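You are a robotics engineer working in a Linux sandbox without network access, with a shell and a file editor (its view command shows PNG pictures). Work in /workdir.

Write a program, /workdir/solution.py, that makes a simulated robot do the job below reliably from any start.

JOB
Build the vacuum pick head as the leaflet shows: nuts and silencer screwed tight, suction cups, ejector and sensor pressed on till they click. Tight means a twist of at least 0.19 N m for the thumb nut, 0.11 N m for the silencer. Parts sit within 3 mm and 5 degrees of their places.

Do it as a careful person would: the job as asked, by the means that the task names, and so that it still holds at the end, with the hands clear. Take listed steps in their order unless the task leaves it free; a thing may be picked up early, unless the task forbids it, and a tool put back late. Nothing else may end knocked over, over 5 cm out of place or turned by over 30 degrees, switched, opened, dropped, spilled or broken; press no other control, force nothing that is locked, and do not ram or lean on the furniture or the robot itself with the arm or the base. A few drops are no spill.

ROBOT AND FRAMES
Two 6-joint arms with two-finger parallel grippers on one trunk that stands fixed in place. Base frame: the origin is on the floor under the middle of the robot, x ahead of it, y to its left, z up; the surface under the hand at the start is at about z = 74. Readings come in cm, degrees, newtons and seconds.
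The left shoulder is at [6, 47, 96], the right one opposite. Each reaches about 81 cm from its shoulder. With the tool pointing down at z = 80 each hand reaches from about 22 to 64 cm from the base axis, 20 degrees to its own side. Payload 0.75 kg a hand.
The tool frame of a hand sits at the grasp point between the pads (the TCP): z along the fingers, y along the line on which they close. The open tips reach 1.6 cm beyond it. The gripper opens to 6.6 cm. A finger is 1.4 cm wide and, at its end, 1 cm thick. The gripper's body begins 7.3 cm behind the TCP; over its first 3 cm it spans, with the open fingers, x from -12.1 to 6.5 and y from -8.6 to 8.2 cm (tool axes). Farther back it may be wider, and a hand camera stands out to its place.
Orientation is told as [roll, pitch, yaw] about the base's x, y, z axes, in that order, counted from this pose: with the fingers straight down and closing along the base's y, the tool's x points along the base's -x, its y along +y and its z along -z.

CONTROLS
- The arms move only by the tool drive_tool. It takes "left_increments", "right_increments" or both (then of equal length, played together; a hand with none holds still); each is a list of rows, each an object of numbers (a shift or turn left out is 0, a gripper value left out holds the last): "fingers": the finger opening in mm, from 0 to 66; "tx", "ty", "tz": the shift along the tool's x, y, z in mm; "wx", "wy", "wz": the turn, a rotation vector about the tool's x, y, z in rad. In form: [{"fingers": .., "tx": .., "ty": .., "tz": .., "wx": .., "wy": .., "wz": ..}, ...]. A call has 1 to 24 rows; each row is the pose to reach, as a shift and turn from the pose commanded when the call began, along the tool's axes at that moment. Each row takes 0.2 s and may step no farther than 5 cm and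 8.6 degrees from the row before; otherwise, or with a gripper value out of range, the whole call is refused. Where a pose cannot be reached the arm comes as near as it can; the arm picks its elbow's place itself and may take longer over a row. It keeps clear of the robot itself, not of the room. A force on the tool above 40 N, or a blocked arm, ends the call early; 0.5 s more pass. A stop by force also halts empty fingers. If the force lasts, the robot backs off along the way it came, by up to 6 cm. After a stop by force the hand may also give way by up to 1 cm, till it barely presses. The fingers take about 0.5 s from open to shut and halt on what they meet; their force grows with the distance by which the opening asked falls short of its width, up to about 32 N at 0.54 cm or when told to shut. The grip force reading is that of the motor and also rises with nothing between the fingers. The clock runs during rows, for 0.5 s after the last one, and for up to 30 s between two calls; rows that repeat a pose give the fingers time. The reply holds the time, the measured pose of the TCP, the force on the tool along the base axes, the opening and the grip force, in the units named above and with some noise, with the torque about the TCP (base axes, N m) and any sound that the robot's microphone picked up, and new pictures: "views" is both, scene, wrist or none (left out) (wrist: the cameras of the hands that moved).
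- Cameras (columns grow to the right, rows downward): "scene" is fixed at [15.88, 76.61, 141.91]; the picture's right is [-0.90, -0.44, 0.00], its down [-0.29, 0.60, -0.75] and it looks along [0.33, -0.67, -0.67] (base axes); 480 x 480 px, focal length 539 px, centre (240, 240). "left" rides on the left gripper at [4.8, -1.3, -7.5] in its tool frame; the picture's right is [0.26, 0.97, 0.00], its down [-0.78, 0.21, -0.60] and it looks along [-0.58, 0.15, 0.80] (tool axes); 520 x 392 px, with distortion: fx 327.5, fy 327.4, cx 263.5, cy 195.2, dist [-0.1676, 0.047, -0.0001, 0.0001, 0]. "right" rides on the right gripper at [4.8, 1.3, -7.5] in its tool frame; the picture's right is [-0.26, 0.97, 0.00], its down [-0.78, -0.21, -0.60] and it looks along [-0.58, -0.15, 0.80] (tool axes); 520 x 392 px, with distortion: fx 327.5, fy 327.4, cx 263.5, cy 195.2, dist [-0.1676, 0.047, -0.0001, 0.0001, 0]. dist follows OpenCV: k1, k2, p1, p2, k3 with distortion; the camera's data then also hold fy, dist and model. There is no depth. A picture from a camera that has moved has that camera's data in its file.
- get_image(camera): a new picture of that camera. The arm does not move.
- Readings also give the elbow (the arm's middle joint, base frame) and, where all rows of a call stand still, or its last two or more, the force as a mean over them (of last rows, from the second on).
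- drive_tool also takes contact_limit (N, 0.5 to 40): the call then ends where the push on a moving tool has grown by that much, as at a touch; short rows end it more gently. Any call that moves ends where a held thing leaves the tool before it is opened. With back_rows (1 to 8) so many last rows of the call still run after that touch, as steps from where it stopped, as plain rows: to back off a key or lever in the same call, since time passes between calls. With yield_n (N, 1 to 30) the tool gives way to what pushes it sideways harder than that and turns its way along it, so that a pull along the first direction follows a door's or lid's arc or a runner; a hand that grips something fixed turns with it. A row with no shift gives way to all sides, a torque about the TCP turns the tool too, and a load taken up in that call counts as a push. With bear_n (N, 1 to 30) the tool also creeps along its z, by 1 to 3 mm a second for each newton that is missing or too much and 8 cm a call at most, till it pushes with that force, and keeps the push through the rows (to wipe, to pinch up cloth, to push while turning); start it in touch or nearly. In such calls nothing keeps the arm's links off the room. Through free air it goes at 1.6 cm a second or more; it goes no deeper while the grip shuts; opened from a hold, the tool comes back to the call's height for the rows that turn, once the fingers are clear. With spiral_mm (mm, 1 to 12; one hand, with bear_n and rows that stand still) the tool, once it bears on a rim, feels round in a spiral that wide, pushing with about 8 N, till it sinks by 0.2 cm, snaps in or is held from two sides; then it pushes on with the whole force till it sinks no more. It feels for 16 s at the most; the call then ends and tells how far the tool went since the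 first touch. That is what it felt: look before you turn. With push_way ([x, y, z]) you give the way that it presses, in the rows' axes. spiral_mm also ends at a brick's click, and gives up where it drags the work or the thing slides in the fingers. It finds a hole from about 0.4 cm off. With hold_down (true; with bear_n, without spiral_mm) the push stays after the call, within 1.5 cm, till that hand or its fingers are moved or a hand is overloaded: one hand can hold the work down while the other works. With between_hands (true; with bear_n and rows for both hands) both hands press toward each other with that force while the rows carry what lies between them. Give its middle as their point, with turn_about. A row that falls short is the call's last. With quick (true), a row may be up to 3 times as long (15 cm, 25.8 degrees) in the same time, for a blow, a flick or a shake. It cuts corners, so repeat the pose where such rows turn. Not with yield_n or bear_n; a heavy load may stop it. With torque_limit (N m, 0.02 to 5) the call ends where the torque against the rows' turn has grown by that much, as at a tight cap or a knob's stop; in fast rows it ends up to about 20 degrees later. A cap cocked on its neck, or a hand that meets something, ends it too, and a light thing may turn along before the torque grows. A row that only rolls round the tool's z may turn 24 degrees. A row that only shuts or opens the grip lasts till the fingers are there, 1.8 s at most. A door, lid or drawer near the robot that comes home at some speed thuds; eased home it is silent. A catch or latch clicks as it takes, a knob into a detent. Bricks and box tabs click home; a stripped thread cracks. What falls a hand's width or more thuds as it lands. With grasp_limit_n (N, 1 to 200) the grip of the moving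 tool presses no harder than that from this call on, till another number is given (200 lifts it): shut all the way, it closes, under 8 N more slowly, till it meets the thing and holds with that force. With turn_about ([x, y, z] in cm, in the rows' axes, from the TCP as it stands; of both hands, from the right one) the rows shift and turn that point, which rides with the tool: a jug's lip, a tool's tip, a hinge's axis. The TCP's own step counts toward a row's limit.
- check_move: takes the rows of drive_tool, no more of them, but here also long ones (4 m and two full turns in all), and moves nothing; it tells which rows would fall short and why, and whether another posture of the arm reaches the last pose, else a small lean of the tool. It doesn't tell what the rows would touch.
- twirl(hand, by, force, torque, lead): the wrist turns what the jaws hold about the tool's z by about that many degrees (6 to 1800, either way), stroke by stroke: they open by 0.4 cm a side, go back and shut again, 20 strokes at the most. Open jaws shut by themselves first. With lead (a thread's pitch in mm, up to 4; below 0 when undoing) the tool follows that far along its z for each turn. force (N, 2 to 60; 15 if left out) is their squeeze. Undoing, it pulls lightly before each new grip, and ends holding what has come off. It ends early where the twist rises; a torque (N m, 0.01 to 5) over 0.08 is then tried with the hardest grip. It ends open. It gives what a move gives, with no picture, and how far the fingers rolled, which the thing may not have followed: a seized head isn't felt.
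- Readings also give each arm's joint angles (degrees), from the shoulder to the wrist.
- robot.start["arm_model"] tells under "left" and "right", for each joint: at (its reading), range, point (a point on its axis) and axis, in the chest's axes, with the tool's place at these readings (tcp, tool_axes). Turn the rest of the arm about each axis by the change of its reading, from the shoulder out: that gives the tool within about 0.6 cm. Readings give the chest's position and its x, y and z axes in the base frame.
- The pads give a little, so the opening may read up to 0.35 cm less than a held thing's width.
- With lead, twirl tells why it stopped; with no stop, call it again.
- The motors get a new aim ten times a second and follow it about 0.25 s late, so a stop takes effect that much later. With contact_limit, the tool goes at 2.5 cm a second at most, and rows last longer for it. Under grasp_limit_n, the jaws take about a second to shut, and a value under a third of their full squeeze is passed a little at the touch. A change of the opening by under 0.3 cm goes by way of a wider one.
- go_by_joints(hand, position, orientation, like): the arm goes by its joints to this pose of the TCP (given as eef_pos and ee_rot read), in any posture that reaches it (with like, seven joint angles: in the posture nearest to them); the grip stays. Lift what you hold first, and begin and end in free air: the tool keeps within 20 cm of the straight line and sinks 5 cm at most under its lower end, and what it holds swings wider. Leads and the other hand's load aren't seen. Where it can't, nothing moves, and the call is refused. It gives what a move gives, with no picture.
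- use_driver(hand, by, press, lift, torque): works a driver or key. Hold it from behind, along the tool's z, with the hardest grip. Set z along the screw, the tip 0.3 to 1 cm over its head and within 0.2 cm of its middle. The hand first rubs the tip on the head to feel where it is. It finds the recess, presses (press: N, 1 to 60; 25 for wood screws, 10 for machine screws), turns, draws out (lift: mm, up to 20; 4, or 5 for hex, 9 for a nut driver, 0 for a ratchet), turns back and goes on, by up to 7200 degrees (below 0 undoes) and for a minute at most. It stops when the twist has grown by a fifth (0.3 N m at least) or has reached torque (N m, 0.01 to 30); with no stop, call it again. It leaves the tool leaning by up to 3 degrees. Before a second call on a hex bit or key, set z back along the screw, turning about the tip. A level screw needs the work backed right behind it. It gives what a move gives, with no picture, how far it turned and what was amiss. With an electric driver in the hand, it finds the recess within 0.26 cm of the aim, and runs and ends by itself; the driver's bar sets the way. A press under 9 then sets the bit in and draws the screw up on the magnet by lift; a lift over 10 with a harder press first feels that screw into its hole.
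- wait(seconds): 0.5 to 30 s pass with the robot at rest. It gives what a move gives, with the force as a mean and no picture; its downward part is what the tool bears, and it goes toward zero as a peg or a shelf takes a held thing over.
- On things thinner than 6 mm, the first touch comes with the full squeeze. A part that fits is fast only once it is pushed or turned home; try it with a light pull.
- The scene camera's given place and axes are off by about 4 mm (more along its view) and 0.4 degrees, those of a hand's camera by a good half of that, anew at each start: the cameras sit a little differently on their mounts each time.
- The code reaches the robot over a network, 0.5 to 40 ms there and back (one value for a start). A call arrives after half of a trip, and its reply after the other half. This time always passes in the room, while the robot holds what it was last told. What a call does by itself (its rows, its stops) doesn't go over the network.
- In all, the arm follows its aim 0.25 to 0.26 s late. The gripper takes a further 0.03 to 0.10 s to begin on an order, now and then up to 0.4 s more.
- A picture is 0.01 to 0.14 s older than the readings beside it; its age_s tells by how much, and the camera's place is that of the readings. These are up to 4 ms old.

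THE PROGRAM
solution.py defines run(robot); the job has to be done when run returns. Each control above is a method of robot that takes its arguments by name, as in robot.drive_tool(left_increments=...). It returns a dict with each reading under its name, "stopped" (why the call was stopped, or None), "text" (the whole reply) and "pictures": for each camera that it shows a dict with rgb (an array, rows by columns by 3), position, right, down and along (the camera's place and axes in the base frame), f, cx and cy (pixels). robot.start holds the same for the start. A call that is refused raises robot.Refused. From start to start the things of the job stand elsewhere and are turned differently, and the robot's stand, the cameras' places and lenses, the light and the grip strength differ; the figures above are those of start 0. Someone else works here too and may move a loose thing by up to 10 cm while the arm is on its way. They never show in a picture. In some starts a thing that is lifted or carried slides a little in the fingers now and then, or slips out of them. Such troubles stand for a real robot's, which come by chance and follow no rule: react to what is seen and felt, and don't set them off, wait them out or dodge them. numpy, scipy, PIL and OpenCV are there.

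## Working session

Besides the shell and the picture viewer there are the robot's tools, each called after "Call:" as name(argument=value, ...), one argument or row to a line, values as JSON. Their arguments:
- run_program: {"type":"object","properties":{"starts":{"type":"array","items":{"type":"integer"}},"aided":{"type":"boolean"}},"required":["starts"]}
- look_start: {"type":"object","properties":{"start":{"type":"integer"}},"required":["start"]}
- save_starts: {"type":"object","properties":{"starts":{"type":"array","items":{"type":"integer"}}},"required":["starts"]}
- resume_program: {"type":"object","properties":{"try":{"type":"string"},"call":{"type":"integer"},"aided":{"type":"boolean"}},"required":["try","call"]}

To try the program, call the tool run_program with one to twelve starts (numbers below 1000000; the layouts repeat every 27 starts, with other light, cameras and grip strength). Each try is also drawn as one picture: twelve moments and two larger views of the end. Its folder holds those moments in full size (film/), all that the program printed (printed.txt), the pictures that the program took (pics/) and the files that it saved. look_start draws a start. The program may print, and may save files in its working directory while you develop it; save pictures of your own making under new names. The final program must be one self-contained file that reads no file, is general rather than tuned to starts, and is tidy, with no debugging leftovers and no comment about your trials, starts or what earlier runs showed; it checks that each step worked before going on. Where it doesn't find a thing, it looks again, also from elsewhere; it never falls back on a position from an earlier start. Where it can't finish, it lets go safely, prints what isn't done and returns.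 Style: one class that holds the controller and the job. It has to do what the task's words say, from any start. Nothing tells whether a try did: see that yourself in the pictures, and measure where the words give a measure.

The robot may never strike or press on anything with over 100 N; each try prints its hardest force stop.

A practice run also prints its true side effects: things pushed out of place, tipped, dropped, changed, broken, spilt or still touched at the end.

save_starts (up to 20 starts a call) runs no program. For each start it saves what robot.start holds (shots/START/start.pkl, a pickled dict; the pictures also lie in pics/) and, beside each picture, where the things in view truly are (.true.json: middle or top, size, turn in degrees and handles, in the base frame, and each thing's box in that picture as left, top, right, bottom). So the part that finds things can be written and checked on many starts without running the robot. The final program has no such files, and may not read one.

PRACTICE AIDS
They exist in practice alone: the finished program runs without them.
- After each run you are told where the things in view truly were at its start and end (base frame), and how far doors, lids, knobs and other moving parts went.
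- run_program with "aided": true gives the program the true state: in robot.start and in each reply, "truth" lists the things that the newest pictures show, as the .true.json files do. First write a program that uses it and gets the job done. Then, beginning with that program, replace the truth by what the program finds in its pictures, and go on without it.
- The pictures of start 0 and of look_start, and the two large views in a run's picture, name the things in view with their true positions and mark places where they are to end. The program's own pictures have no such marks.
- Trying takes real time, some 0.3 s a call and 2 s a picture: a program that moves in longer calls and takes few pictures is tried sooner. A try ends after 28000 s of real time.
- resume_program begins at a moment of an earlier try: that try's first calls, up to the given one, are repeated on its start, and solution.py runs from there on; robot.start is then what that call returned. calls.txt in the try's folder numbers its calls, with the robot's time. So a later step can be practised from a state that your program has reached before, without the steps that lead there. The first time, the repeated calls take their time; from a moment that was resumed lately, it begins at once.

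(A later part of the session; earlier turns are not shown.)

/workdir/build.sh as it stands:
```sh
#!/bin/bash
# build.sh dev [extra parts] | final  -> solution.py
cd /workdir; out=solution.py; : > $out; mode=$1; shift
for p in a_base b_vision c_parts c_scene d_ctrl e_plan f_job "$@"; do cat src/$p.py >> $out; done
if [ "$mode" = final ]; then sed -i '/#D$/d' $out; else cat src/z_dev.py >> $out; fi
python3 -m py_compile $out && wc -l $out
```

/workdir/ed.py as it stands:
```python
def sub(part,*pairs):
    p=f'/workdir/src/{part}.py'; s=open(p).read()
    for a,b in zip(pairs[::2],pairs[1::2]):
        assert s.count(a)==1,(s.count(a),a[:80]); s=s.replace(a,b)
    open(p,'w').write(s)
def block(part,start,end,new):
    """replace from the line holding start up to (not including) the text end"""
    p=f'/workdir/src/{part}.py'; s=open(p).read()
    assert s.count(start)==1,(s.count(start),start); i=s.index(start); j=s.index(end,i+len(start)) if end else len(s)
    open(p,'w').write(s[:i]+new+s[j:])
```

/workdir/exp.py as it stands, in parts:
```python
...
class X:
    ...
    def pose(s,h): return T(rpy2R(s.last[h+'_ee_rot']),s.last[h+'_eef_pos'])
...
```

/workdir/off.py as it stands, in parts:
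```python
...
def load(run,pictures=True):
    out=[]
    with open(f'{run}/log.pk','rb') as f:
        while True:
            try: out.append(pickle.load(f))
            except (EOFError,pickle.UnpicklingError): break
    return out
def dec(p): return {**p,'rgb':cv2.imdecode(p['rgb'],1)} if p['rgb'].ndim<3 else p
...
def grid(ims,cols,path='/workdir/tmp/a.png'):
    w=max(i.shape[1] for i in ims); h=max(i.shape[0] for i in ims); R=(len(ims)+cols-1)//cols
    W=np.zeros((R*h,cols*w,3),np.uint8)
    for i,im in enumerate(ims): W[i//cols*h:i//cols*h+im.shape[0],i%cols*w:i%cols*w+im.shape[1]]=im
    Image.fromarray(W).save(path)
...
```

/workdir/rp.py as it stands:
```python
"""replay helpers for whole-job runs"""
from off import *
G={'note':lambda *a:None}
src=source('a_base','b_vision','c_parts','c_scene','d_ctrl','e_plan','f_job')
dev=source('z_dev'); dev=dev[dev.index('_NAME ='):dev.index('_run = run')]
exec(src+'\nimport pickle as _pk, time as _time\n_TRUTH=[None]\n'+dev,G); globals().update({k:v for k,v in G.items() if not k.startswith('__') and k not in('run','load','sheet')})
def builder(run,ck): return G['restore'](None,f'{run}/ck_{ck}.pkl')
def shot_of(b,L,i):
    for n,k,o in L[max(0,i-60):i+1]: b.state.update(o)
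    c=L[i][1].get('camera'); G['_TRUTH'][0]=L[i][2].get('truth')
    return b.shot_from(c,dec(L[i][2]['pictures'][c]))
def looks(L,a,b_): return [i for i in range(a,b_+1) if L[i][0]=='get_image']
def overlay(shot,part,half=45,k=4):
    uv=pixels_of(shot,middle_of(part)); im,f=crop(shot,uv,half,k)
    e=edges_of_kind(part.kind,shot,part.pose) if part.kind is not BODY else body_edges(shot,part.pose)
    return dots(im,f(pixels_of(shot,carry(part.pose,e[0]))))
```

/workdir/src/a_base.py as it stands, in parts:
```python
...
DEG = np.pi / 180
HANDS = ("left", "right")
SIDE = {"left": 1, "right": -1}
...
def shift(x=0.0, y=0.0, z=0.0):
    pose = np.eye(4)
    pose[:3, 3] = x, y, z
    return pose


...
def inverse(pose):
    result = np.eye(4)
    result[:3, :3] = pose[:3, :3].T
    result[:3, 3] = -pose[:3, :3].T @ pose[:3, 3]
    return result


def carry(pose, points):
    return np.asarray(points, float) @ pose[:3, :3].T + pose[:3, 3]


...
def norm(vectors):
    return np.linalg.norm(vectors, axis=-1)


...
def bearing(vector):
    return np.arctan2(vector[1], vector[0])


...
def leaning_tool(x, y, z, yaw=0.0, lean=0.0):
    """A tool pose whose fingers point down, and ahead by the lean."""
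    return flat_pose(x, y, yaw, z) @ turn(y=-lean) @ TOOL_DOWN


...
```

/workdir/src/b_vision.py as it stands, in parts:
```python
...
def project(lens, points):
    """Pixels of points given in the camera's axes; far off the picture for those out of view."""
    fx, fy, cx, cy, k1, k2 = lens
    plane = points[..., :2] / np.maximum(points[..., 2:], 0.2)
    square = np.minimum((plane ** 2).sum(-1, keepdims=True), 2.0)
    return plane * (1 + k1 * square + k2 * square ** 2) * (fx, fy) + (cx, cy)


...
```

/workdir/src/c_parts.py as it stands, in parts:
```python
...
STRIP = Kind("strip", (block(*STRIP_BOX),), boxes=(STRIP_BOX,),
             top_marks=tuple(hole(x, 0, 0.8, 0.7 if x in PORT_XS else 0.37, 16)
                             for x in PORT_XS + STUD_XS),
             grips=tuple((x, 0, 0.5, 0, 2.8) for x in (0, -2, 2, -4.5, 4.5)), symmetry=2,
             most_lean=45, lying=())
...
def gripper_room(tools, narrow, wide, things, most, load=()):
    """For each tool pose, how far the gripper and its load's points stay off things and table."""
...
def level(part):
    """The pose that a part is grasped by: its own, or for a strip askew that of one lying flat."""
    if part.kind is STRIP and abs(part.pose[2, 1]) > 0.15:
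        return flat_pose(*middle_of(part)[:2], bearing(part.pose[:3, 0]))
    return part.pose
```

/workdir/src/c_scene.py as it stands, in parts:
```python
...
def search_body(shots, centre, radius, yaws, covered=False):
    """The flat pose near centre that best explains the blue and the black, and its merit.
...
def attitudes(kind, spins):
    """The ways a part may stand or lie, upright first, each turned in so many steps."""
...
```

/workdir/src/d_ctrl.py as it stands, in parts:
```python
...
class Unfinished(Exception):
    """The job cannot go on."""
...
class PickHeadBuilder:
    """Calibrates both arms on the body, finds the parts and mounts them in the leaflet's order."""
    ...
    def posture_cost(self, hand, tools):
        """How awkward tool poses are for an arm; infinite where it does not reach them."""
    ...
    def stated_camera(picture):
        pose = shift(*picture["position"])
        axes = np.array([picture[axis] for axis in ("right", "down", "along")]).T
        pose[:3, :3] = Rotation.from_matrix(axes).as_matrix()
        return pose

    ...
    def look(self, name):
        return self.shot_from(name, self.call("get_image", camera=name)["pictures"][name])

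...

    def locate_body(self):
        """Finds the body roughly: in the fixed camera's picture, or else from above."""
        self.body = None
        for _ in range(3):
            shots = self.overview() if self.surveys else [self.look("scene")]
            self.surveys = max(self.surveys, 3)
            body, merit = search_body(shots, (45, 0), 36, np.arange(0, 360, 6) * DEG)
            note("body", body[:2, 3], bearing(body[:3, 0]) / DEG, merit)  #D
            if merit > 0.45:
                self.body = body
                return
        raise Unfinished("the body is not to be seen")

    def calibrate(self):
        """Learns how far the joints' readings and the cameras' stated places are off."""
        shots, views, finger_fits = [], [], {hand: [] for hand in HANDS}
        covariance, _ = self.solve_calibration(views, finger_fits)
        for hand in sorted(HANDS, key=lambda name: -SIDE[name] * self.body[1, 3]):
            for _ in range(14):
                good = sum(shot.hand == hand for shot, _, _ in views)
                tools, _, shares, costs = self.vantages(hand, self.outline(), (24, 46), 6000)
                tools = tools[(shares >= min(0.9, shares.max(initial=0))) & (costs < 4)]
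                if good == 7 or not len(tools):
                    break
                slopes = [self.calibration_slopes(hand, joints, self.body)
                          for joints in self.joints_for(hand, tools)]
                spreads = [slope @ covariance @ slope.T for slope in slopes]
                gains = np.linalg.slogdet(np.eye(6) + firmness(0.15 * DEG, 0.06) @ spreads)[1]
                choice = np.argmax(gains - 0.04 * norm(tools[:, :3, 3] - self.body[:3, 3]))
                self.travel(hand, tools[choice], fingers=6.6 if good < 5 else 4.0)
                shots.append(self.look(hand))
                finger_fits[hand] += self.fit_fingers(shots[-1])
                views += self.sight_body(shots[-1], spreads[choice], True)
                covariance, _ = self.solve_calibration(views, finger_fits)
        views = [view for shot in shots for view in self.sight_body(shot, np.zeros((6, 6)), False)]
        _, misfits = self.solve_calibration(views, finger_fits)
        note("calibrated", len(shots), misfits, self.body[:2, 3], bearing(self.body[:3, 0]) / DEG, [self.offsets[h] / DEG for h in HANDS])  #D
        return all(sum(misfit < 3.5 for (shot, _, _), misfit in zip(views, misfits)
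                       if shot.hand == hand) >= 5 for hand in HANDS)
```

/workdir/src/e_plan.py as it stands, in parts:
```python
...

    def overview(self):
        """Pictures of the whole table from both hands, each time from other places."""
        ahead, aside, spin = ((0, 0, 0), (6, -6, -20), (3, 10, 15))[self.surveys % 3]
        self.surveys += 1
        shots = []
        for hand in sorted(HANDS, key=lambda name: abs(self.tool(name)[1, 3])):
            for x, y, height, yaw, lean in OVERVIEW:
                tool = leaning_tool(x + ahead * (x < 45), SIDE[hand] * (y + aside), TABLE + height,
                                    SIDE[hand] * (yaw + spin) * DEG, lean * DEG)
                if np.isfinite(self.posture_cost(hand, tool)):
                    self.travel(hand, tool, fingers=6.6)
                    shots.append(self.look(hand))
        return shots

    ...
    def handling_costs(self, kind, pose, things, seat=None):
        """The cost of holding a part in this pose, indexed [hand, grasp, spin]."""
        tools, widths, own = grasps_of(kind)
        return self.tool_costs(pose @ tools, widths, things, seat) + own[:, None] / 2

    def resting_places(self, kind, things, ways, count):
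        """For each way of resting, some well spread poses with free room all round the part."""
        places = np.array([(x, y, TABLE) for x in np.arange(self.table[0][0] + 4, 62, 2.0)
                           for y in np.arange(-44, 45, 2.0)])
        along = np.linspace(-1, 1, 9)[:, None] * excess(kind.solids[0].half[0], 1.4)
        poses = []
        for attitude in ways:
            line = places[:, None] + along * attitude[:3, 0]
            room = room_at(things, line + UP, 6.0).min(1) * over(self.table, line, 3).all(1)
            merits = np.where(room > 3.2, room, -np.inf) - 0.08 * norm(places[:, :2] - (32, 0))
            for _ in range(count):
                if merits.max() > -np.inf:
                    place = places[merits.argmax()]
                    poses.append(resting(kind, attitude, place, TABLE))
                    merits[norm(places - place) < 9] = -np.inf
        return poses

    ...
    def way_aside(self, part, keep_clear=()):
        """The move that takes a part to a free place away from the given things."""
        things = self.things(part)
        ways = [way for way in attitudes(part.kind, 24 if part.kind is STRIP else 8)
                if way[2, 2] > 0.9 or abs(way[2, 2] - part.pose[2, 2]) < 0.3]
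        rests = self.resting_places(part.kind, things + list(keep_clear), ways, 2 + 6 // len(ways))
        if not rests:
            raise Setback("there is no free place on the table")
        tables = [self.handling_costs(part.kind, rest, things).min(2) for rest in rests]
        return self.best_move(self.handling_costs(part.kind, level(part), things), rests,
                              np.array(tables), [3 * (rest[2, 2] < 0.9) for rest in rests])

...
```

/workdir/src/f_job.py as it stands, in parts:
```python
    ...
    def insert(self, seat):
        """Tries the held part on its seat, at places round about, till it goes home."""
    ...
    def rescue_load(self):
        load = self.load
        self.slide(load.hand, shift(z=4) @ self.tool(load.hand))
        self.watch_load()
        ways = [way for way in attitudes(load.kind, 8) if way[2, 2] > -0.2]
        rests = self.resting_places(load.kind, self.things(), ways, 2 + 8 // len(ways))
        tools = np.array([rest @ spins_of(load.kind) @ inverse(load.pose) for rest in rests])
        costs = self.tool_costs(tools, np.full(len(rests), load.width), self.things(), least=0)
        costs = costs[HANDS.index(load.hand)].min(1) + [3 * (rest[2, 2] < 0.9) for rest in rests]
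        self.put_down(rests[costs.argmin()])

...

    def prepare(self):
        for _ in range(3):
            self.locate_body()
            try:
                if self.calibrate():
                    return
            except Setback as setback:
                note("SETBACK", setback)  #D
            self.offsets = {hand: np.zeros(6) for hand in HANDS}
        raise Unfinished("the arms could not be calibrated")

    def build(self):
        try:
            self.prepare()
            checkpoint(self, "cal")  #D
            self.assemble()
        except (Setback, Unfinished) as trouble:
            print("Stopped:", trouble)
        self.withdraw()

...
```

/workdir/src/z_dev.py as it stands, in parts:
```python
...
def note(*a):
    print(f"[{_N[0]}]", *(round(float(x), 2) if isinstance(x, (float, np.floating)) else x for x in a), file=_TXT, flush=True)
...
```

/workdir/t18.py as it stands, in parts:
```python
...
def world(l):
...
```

```bash
cd /workdir && python3 - <<'EOF'
import sys; sys.path.insert(0,'/workdir')
from ed import *
block('d_ctrl','    def locate_body(self):','    def calibrate(self):','''    def locate_body(self, shots):
        """Finds the body roughly; tells whether the shots show it."""
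        body, merit = search_body(shots, (45, 0), 36, np.arange(0, 360, 6) * DEG)
        note("body", body[:2, 3], bearing(body[:3, 0]) / DEG, merit)  #D
        self.body = body if merit > 0.45 else None
        return merit > 0.45

''')
block('f_job','    def prepare(self):','    def build(self):','''    def prepare(self):
        """Finds the body, by the fixed camera or else from above, and calibrates the arms on it."""
        for attempt in range(4):
            try:
                shots = self.overview(attempt - 1) if attempt else [self.look("scene")]
                if self.locate_body(shots) and self.calibrate():
                    return
            except Setback as setback:
                note("SETBACK", setback)  #D
            self.offsets, self.mount = {hand: np.zeros(6) for hand in HANDS}, dict(self.stated_mount)
        raise Unfinished("the body was not seen well enough to calibrate the arms")

''')
sub('e_plan','''    def overview(self):
        """Pictures of the whole table from both hands, each time from other places."""
        ahead, aside, spin = ((0, 0, 0), (6, -6, -20), (3, 10, 15))[self.surveys % 3]
        self.surveys += 1
''','''    def overview(self, count):
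        """Pictures of the whole table from both hands, from other places for each count."""
        ahead, aside, spin = ((0, 0, 0), (6, -6, -20), (3, 10, 15))[count % 3]
''','''        shots = self.overview()
''','''        shots = self.overview(self.surveys)
        self.surveys += 1
''')
EOF
./build.sh dev; time python3 t20.py 2>&1 | cut -c1-230
```

```text
2363 solution.py
L0 | ste 0| ste 1| ste 1| ste 0| str 4| nut 1| nut 6> 1| sil 7> 0| eje 2| sen 2| cup 3| cup 3| cup 2| cup 4 (20s)
L1 BODY [-1. -5.] -0 c0.8 | ste 1| ste 2| ste 1| ste 1| str 2| nut 2| nut 8> 1| sil 0| eje 1| sen 1| cup 2| cup 4| cup 4| cup 3 (16s)
L2 BODY [-13.   7.] -50 c4.5 aside ejector 0.3; aside cup 0.5; | ste 0| ste 0| ste 0| ste 1| str 4| nut 13> 7> 1| nut 1| sil 9> 5> 0| eje 1| sen 2| cup 2| cup 2| cup 2| cup 5/38 (36s)
L3 | ste 0| ste 2| ste 1| ste 1| str 4| nut 2| nut 7> 2| sil 0| eje 2| sen 4/38| cup 4| cup 5/38| cup 4| cup 6/52 (16s)
L4 BODY [-11.  -5.] 8 c0.9 aside nut 0.8; | ste 1| ste 2| ste 2| ste 2| str 2| nut 2| nut 1| sil 0| eje 1| sen 1| cup 2| cup 5| cup 4| cup 10/45> 2 (28s)
L5 | ste 0| ste 0| ste 1| ste 3| str 3| nut 1| nut 7> 1| sil 5> 0| eje 1| sen 5/38| cup 2| cup 2| cup 2| cup 3 (20s)
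L6 | ste 0| ste 0| ste 1| ste 2| str 3| nut 6> 1| nut 9/38> 1| sil 6> 0| eje 2| sen 1| cup 2| cup 2| cup 3| cup 4 (18s)
L7 BODY [-2. -2.] -0 c0.8 | ste 1| ste 2| ste 2| ste 5| str 3| nut 2| nut 2| sil 0| eje 2| sen 1| cup 4| cup 5| cup 5/38| cup 6/45 (10s)
L8 BODY [-2. -2.] -0 c0.8 aside sensor 3.9; | ste 0| ste 0| ste 1| ste 3| str 2| nut 7> 1| nut 1| sil 0| eje 2| sen 1| cup 2| cup 2| cup 4| cup 5/38 (18s)
L9 BODY [-8. -6.] -16 c0.9 aside stem 0.3; aside nut 0.8; | ste 0| ste 1| ste 1| ste 2| str 3| nut 1| nut 2| sil 0| eje 1| sen 1| cup 5/38| cup 7/45| cup 7> 2| cup 10/45> 2 (22s)
L10 BODY [-3.  4.] 0 c0.9 | ste 0| ste 0| ste 0| ste 2| str 4| nut 7> 2| nut 2| sil 0| eje 3| sen 2| cup 2| cup 2| cup 2| cup 2 (16s)
L11 | ste 0| ste 0| ste 1| ste 2| str 4| nut 7> 1| nut 2| sil 1| eje 1| sen 1| cup 2| cup 2| cup 3| cup 5 (11s)
L12 BODY [-1.  0.] -36 c0.9 | ste 1| ste 3| ste 1| ste 0| str inf/45| nut 2| nut 2| sil 0| eje 1| sen 1| cup 8/45| cup 5/38| cup 4| cup 3 (10s)
L13 BODY [-4.  0.] 0 c0.8 | ste 0| ste 1| ste 3| ste 7/38| str 2| nut 6> 1| nut 2| sil 5> 0| eje 2| sen 1| cup 2| cup 4| cup 5| cup 7/45 (15s)
L14 | ste 0| ste 0| ste 0| ste 0| str inf/45| nut 6> 1| nut 7> 1| sil 0| eje 5> 1| sen 1| cup 2| cup 2| cup 2| cup 6/38 (24s)
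L15 BODY [-4.  2.] -0 c0.8 | ste 0| ste 0| ste 0| ste 2| str 10> 4| nut 6> 1| nut 6> 1| sil 5> 0| eje 3| sen 1| cup 2| cup 2| cup 2| cup 7/60 (25s)
L16 | ste 0| ste 1| ste 2| ste 3/38| str 2| nut 6> 1| nut 1| sil 7/38> 1| eje 3| sen 1| cup 2| cup 2| cup 3| cup 4 (18s)
L17 | ste 0| ste 0| ste 1| ste 2| str 3| nut 6> 1| nut 1| sil 6> 0| eje 2| sen 8/52| cup 2| cup 2| cup 3| cup 5/38 (16s)
L18 BODY [-7. -3.] -16 c1.0 aside stem 0.3; aside nut 0.8; | ste 0| ste 1| ste 2| ste 5/38| str 3| nut 1| nut 2| sil 0| eje 1| sen 1| cup 2| cup 2| cup 4| cup 6/38 (22s)
L19 | ste 1| ste 2| ste 3/38| ste 5> 0| str 3| nut 2| nut 2| sil 5> 0| eje 1| sen 1| cup 2| cup 5| cup 7/45| cup 10/45> 2 (25s)
L20 BODY [-2.  2.] 0 c1.4 | ste 4/38| ste 2| ste 2| ste 14/98>L 7/60| str 5| nut 2| nut 7> 2| sil 0| eje 4/38| sen 1| cup 5/38| cup 5/38| cup 4| cup 2 (18s)
L21 | ste 0| ste 1| ste 2| ste 2| str 6> 6| nut 2| nut 2| sil 0| eje 1| sen 1| cup 2| cup 4| cup 5| cup 6/38 (13s)
L22 BODY [-2. -2.] -50 c0.8 aside stem 0.3; | ste 0| ste 0| ste 0| ste 1| str 3| nut 6> 1| nut 1| sil 5> 0| eje 3| sen 2| cup 2| cup 2| cup 2| cup 3 (24s)
L23 BODY [-1. -5.] 8 c1.2 aside nut 1.1; | ste 0| ste 0| ste 1| ste 2| str 4| nut 1| nut 13/45> 1| sil 0| eje 5| sen 1| cup 2| cup 2| cup 2| cup 3 (22s)
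L24 | ste 0| ste 0| ste 0| ste 1| str 3| nut 7> 1| nut 8> 3| sil 5> 0| eje 7/38| sen 1| cup 2| cup 2| cup 2| cup 2 (19s)
L26 BODY [-14.   2.] -24 c2.0 aside cup 0.5; aside stem 0.3; aside nut 1.3; | ste 0| ste 0| ste 2| ste 3/38| str 5| nut 6> 1| nut 1| sil 6> 0| eje 5> 1| sen 3| cup 2| cup 2| cup 2| cup 2 (28s)
real	4m21.719s
user	8m19.114s
sys	0m3.686s
```

```bash
cd /workdir && cat t18.py t19.py | head -70; python3 - <<'EOF'
import sys; sys.path.insert(0,'/workdir')
from rp import *
ims=[]
for l in (12,21,14):
    run=glob.glob(f'runs/02[123]_start{108+l}')[0]; L=load(run)
    T={}
    for n,k,o in L:
        for t in o.get('truth') or []:
            if t['name'] in('retaining strip','strip rest'): T[t['name']]=t
    print(l,T)
    best=[]
    for n,k,o in L:
        for c,p in (o.get('pictures') or {}).items():
            if c=='scene': continue
            lens=(p['f'],p['fy'],p['cx'],p['cy'],*p['dist'][:2]); cam=PickHeadBuilder.stated_camera(p)
            q=carry(inverse(cam),T['retaining strip']['centre']); uv=project(lens,q)
            if q[2]>0: best.append((norm(uv-(260,130))+norm(q)*3,p))
    best.sort(key=lambda x:x[0]); ims.append(dec(best[0][1])['rgb'])
grid(ims,3)
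EOF
```

```text
from sv import *
G=G_of('a_base','b_vision','c_parts','c_scene','d_ctrl','e_plan'); globals().update({k:v for k,v in G.items() if k[0]!='_'})
cv2.setNumThreads(1); G['note']=lambda *a:None
K={k.name:k for k in (STEM,CUP,NUT,SILENCER,EJECTOR,SENSOR,STRIP,LEAFLET)+STANDS}
def world(l):
    S,T,body,off,offsets,mount,shoulder=pickle.load(open(f'tmp/sv{l}.pkl','rb')); table,P=pickle.load(open(f'tmp/scene{l}.pkl','rb'))
    b=object.__new__(PickHeadBuilder); b.offsets,b.mount,b.shoulder,b.body,b.table=offsets,mount,shoulder,body,table; b.filled=[]; b.fixtures=[]; b.loose=[]
    for n,p,m in P:
        t=Thing(K[n],p,m)
        if K[n] in STANDS+(LEAFLET,): b.fixtures.append(t)
        elif sum(x.kind is t.kind for x in b.loose)<sum(s.kind is t.kind for s in SEATS):
            tt=min(T,key=lambda q:norm(middle_of(t)-q['centre']))
            if tt['tilt']<3 and t.kind is not STRIP: t.pose=flat_pose(*(tt['centre']+off)[:2],tt['yaw']*DEG,tt['foot_top_z'][0])
            if t.kind is STRIP and tt['tilt']<6: t.pose=t.pose@turn(-np.arcsin(t.pose[2,1])); t.pose[2,3]=max(t.pose[2,3],74)
            b.loose.append(t)
    return b
if __name__=='__main__':
  for l in runs():
    b=world(l); st=[t for t in b.loose if t.kind is STRIP][0]; c=b.handling_costs(STRIP,st.pose,b.things(st)); g=np.unravel_index(c.argmin(),c.shape)
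    bad=[(t.kind.name,middle_of(t)[:2].round()) for t in b.loose if t is not st and not np.isfinite(b.handling_costs(t.kind,t.pose,b.things(t))).any()]
    print(l,'body',b.body[:2,3].round(),round(bearing(b.body[:3,0])/DEG),'over %.1f'%b.overreach(b.body),'| strip',st.pose[:3,3].round(1),round(bearing(st.pose[:3,0])/DEG),'roll %.0f'%(np.arcsin(st.pose[2,1])/DEG),'r %.0f'%norm((st.pose[:3,3]-b.shoulder['right'])[:2]),'cost %.1f'%c.min(),bad)
from t18 import *
def why(b,t,things):
    tools,w,_=grasps_of(t.kind); T=t.pose@tools
    c=np.array([np.maximum(b.posture_cost(h,T),b.posture_cost(h,shift(z=4)@T)) for h in HANDS]).min(0); ok=np.isfinite(c); print('  reachable',ok.sum())
    if not ok.any(): return
    for x in [None]+things:
        r=gripper_room(T[ok],w[0]-.2,w[0]+OPENING,[x] if x else [],1.0)
        if (r<.18).any() and (x is None or (r<r0-1e-6).any()): print('  ',x and (x.kind.name,middle_of(x).round(1)),(r<.18).sum(),'best %.2f'%r.max())
        if x is None: r0=r
for l,k,p in ((2,CUP,(72,24)),(7,CUP,(61,-1)),(18,STRIP,(63,-42)),(12,STRIP,(63,-42)),(21,STRIP,(63,-42)),(5,STRIP,(63,-42)),(9,STRIP,(63,-42))):
    b=world(l); t=min([t for t in b.loose if t.kind is k],key=lambda t:norm(t.pose[:2,3]-p)); print(l,k.name,t.pose[:3,3],t.pose[:3,2]); why(b,t,b.things(t))
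12 {'retaining strip': {'name': 'retaining strip', 'centre': [62.8, -41.9, 75.0], 'size': [27.4, 2.8, 0.8], 'yaw': -97.0, 'tilt': 29, 'foot_top_z': [74.0, 76.1]}, 'strip rest': {'name': 'strip rest', 'centre': [58.5, -39.5, 74.6], 'size': [11.2, 5.6, 1.2], 'yaw': -90.0, 'tilt': 0, 'foot_top_z': [74.0, 75.2]}}
21 {'retaining strip': {'name': 'retaining strip', 'centre': [62.0, -46.6, 75.0], 'size': [27.4, 2.8, 0.8], 'yaw': -119.0, 'tilt': 26, 'foot_top_z': [74.0, 75.9]}, 'strip rest': {'name': 'strip rest', 'centre': [58.5, -39.5, 74.6], 'size': [11.2, 5.6, 1.2], 'yaw': -90.0, 'tilt': 0, 'foot_top_z': [74.0, 75.2]}}
14 {'retaining strip': {'name': 'retaining strip', 'centre': [73.8, -24.4, 74.4], 'size': [27.4, 2.8, 0.8], 'yaw': 79.0, 'tilt': 0, 'foot_top_z': [74.0, 74.8]}, 'strip rest': {'name': 'strip rest', 'centre': [53.5, -24.5, 74.6], 'size': [11.2, 5.6, 1.2], 'yaw': -90.0, 'tilt': 0, 'foot_top_z': [74.0, 75.2]}}
```

View /workdir/tmp/a.png

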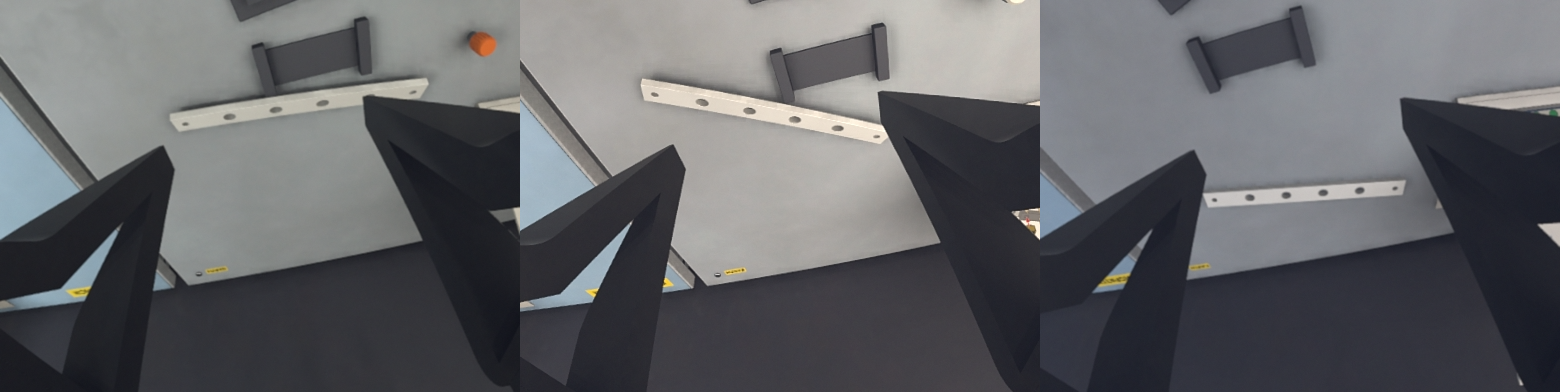

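```bash
cd /workdir && python3 - <<'EOF'
import sys; sys.path.insert(0,'/workdir')
from t18 import *
for l in (12,21):
    b=world(l); t=[t for t in b.loose if t.kind is STRIP][0]; P=level(t); print(l,t.pose[:3,3],P[:3,3],P[:3,0])
    for x in (-9,-7,-4.5,-2,0,2,4.5,7,9):
        out=[]
        for pinch in (1.25,1.5,1.7):
            T=np.array([P@leaning_tool(x,0,.5,f,le*DEG)@shift(z=-pinch) for le in (0,-15,15) for f in(0,np.pi)])
            c=np.maximum(b.posture_cost('right',T),b.posture_cost('right',shift(z=3.5)@T)); r=gripper_room(T,2.6,4.1,b.things(t),1.)
            out.append('c%.1f r%.2f'%(c.min(),r.max()))
        print('  ',x,out)
    print(b.handling_costs(STRIP,P,b.things(t)).min())
    things=b.things(t); ways=attitudes(STRIP,24); rests=b.resting_places(STRIP,things,[w for w in ways if w[2,2]>.9],2); print(len(rests),b.way_aside(t).cost)
EOF
```

```text
12 [ 61.97 -42.02  74.8 ] [ 62.16 -42.05  74.  ] [0.12 0.99 0.  ]
   -9 ['c0.1 r0.33', 'c0.1 r0.58', 'c0.1 r0.78']
   -7 ['c0.1 r0.33', 'c0.1 r0.58', 'c0.1 r0.78']
   -4.5 ['c0.1 r0.33', 'c0.1 r0.51', 'c0.1 r0.65']
   -2 ['c0.1 r-0.13', 'c0.1 r-0.14', 'c0.1 r-0.05']
   0 ['c0.1 r-0.07', 'c0.1 r0.06', 'c0.1 r0.26']
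   2 ['c0.1 r-0.04', 'c0.1 r0.06', 'c0.1 r0.26']
   4.5 ['c0.1 r0.20', 'c0.1 r0.23', 'c0.1 r0.32']
   7 ['c0.2 r-0.40', 'c0.2 r-0.26', 'c0.2 r-0.19']
   9 ['c0.2 r0.33', 'c0.2 r0.58', 'c0.2 r0.78']
2.1625850430026206
22 inf
21 [ 62.38 -46.98  74.65] [ 62.53 -47.07  74.  ] [0.49 0.87 0.  ]
   -9 ['c0.1 r0.33', 'c0.1 r0.58', 'c0.1 r0.78']
   -7 ['c0.1 r0.33', 'c0.1 r0.58', 'c0.1 r0.78']
   -4.5 ['c0.1 r0.33', 'c0.1 r0.58', 'c0.1 r0.78']
   -2 ['c0.1 r0.33', 'c0.1 r0.58', 'c0.1 r0.78']
   0 ['c0.1 r-0.10', 'c0.1 r-0.04', 'c0.1 r0.00']
   2 ['c0.1 r-0.18', 'c0.1 r-0.14', 'c0.1 r-0.05']
   4.5 ['c0.2 r0.33', 'c0.2 r0.58', 'c0.2 r0.78']
   7 ['c0.2 r0.33', 'c0.2 r0.58', 'c0.2 r0.78']
   9 ['c0.5 r0.33', 'c0.4 r0.58', 'c0.4 r0.78']
1.9670244534450274
22 4.084738118341758
```

```bash
cd /workdir && python3 - <<'EOF'
import sys; sys.path.insert(0,'/workdir')
from ed import *
sub('e_plan','def resting_places(self, kind, things, ways, count):','def resting_places(self, kind, things, ways, count, side=0.0):',
'''        """For each way of resting, some well spread poses with free room all round the part."""''','''        """For each way of resting, some well spread poses with free room, at about y = side."""''',
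'np.arange(-44, 45, 2.0)','np.arange(-56, 57, 2.0)','- (32, 0))','- (34, side))',
'''        rests = self.resting_places(part.kind, things + list(keep_clear), ways, 2 + 6 // len(ways))
''','''        rests = self.resting_places(part.kind, things + list(keep_clear), ways, 2 + 6 // len(ways),
                                    0.7 * part.pose[1, 3])
''')
sub('f_job','''self.resting_places(load.kind, self.things(), ways, 2 + 8 // len(ways))''','''self.resting_places(load.kind, self.things(), ways, 2 + 8 // len(ways),
                                    SIDE[load.hand] * 20)''')
EOF
./build.sh dev; python3 t20.py 12 21 2>&1 | cut -c1-230
```

```text
2365 solution.py
L12 BODY [-1.  0.] -36 c0.9 | ste 1| ste 3| ste 1| ste 0| str 4> 4| nut 2| nut 2| sil 0| eje 1| sen 1| cup 8/45| cup 5/38| cup 4| cup 3 (12s)
L21 | ste 0| ste 1| ste 2| ste 2| str 4> 4| nut 2| nut 2| sil 0| eje 1| sen 1| cup 2| cup 4| cup 5| cup 6/38 (12s)
```

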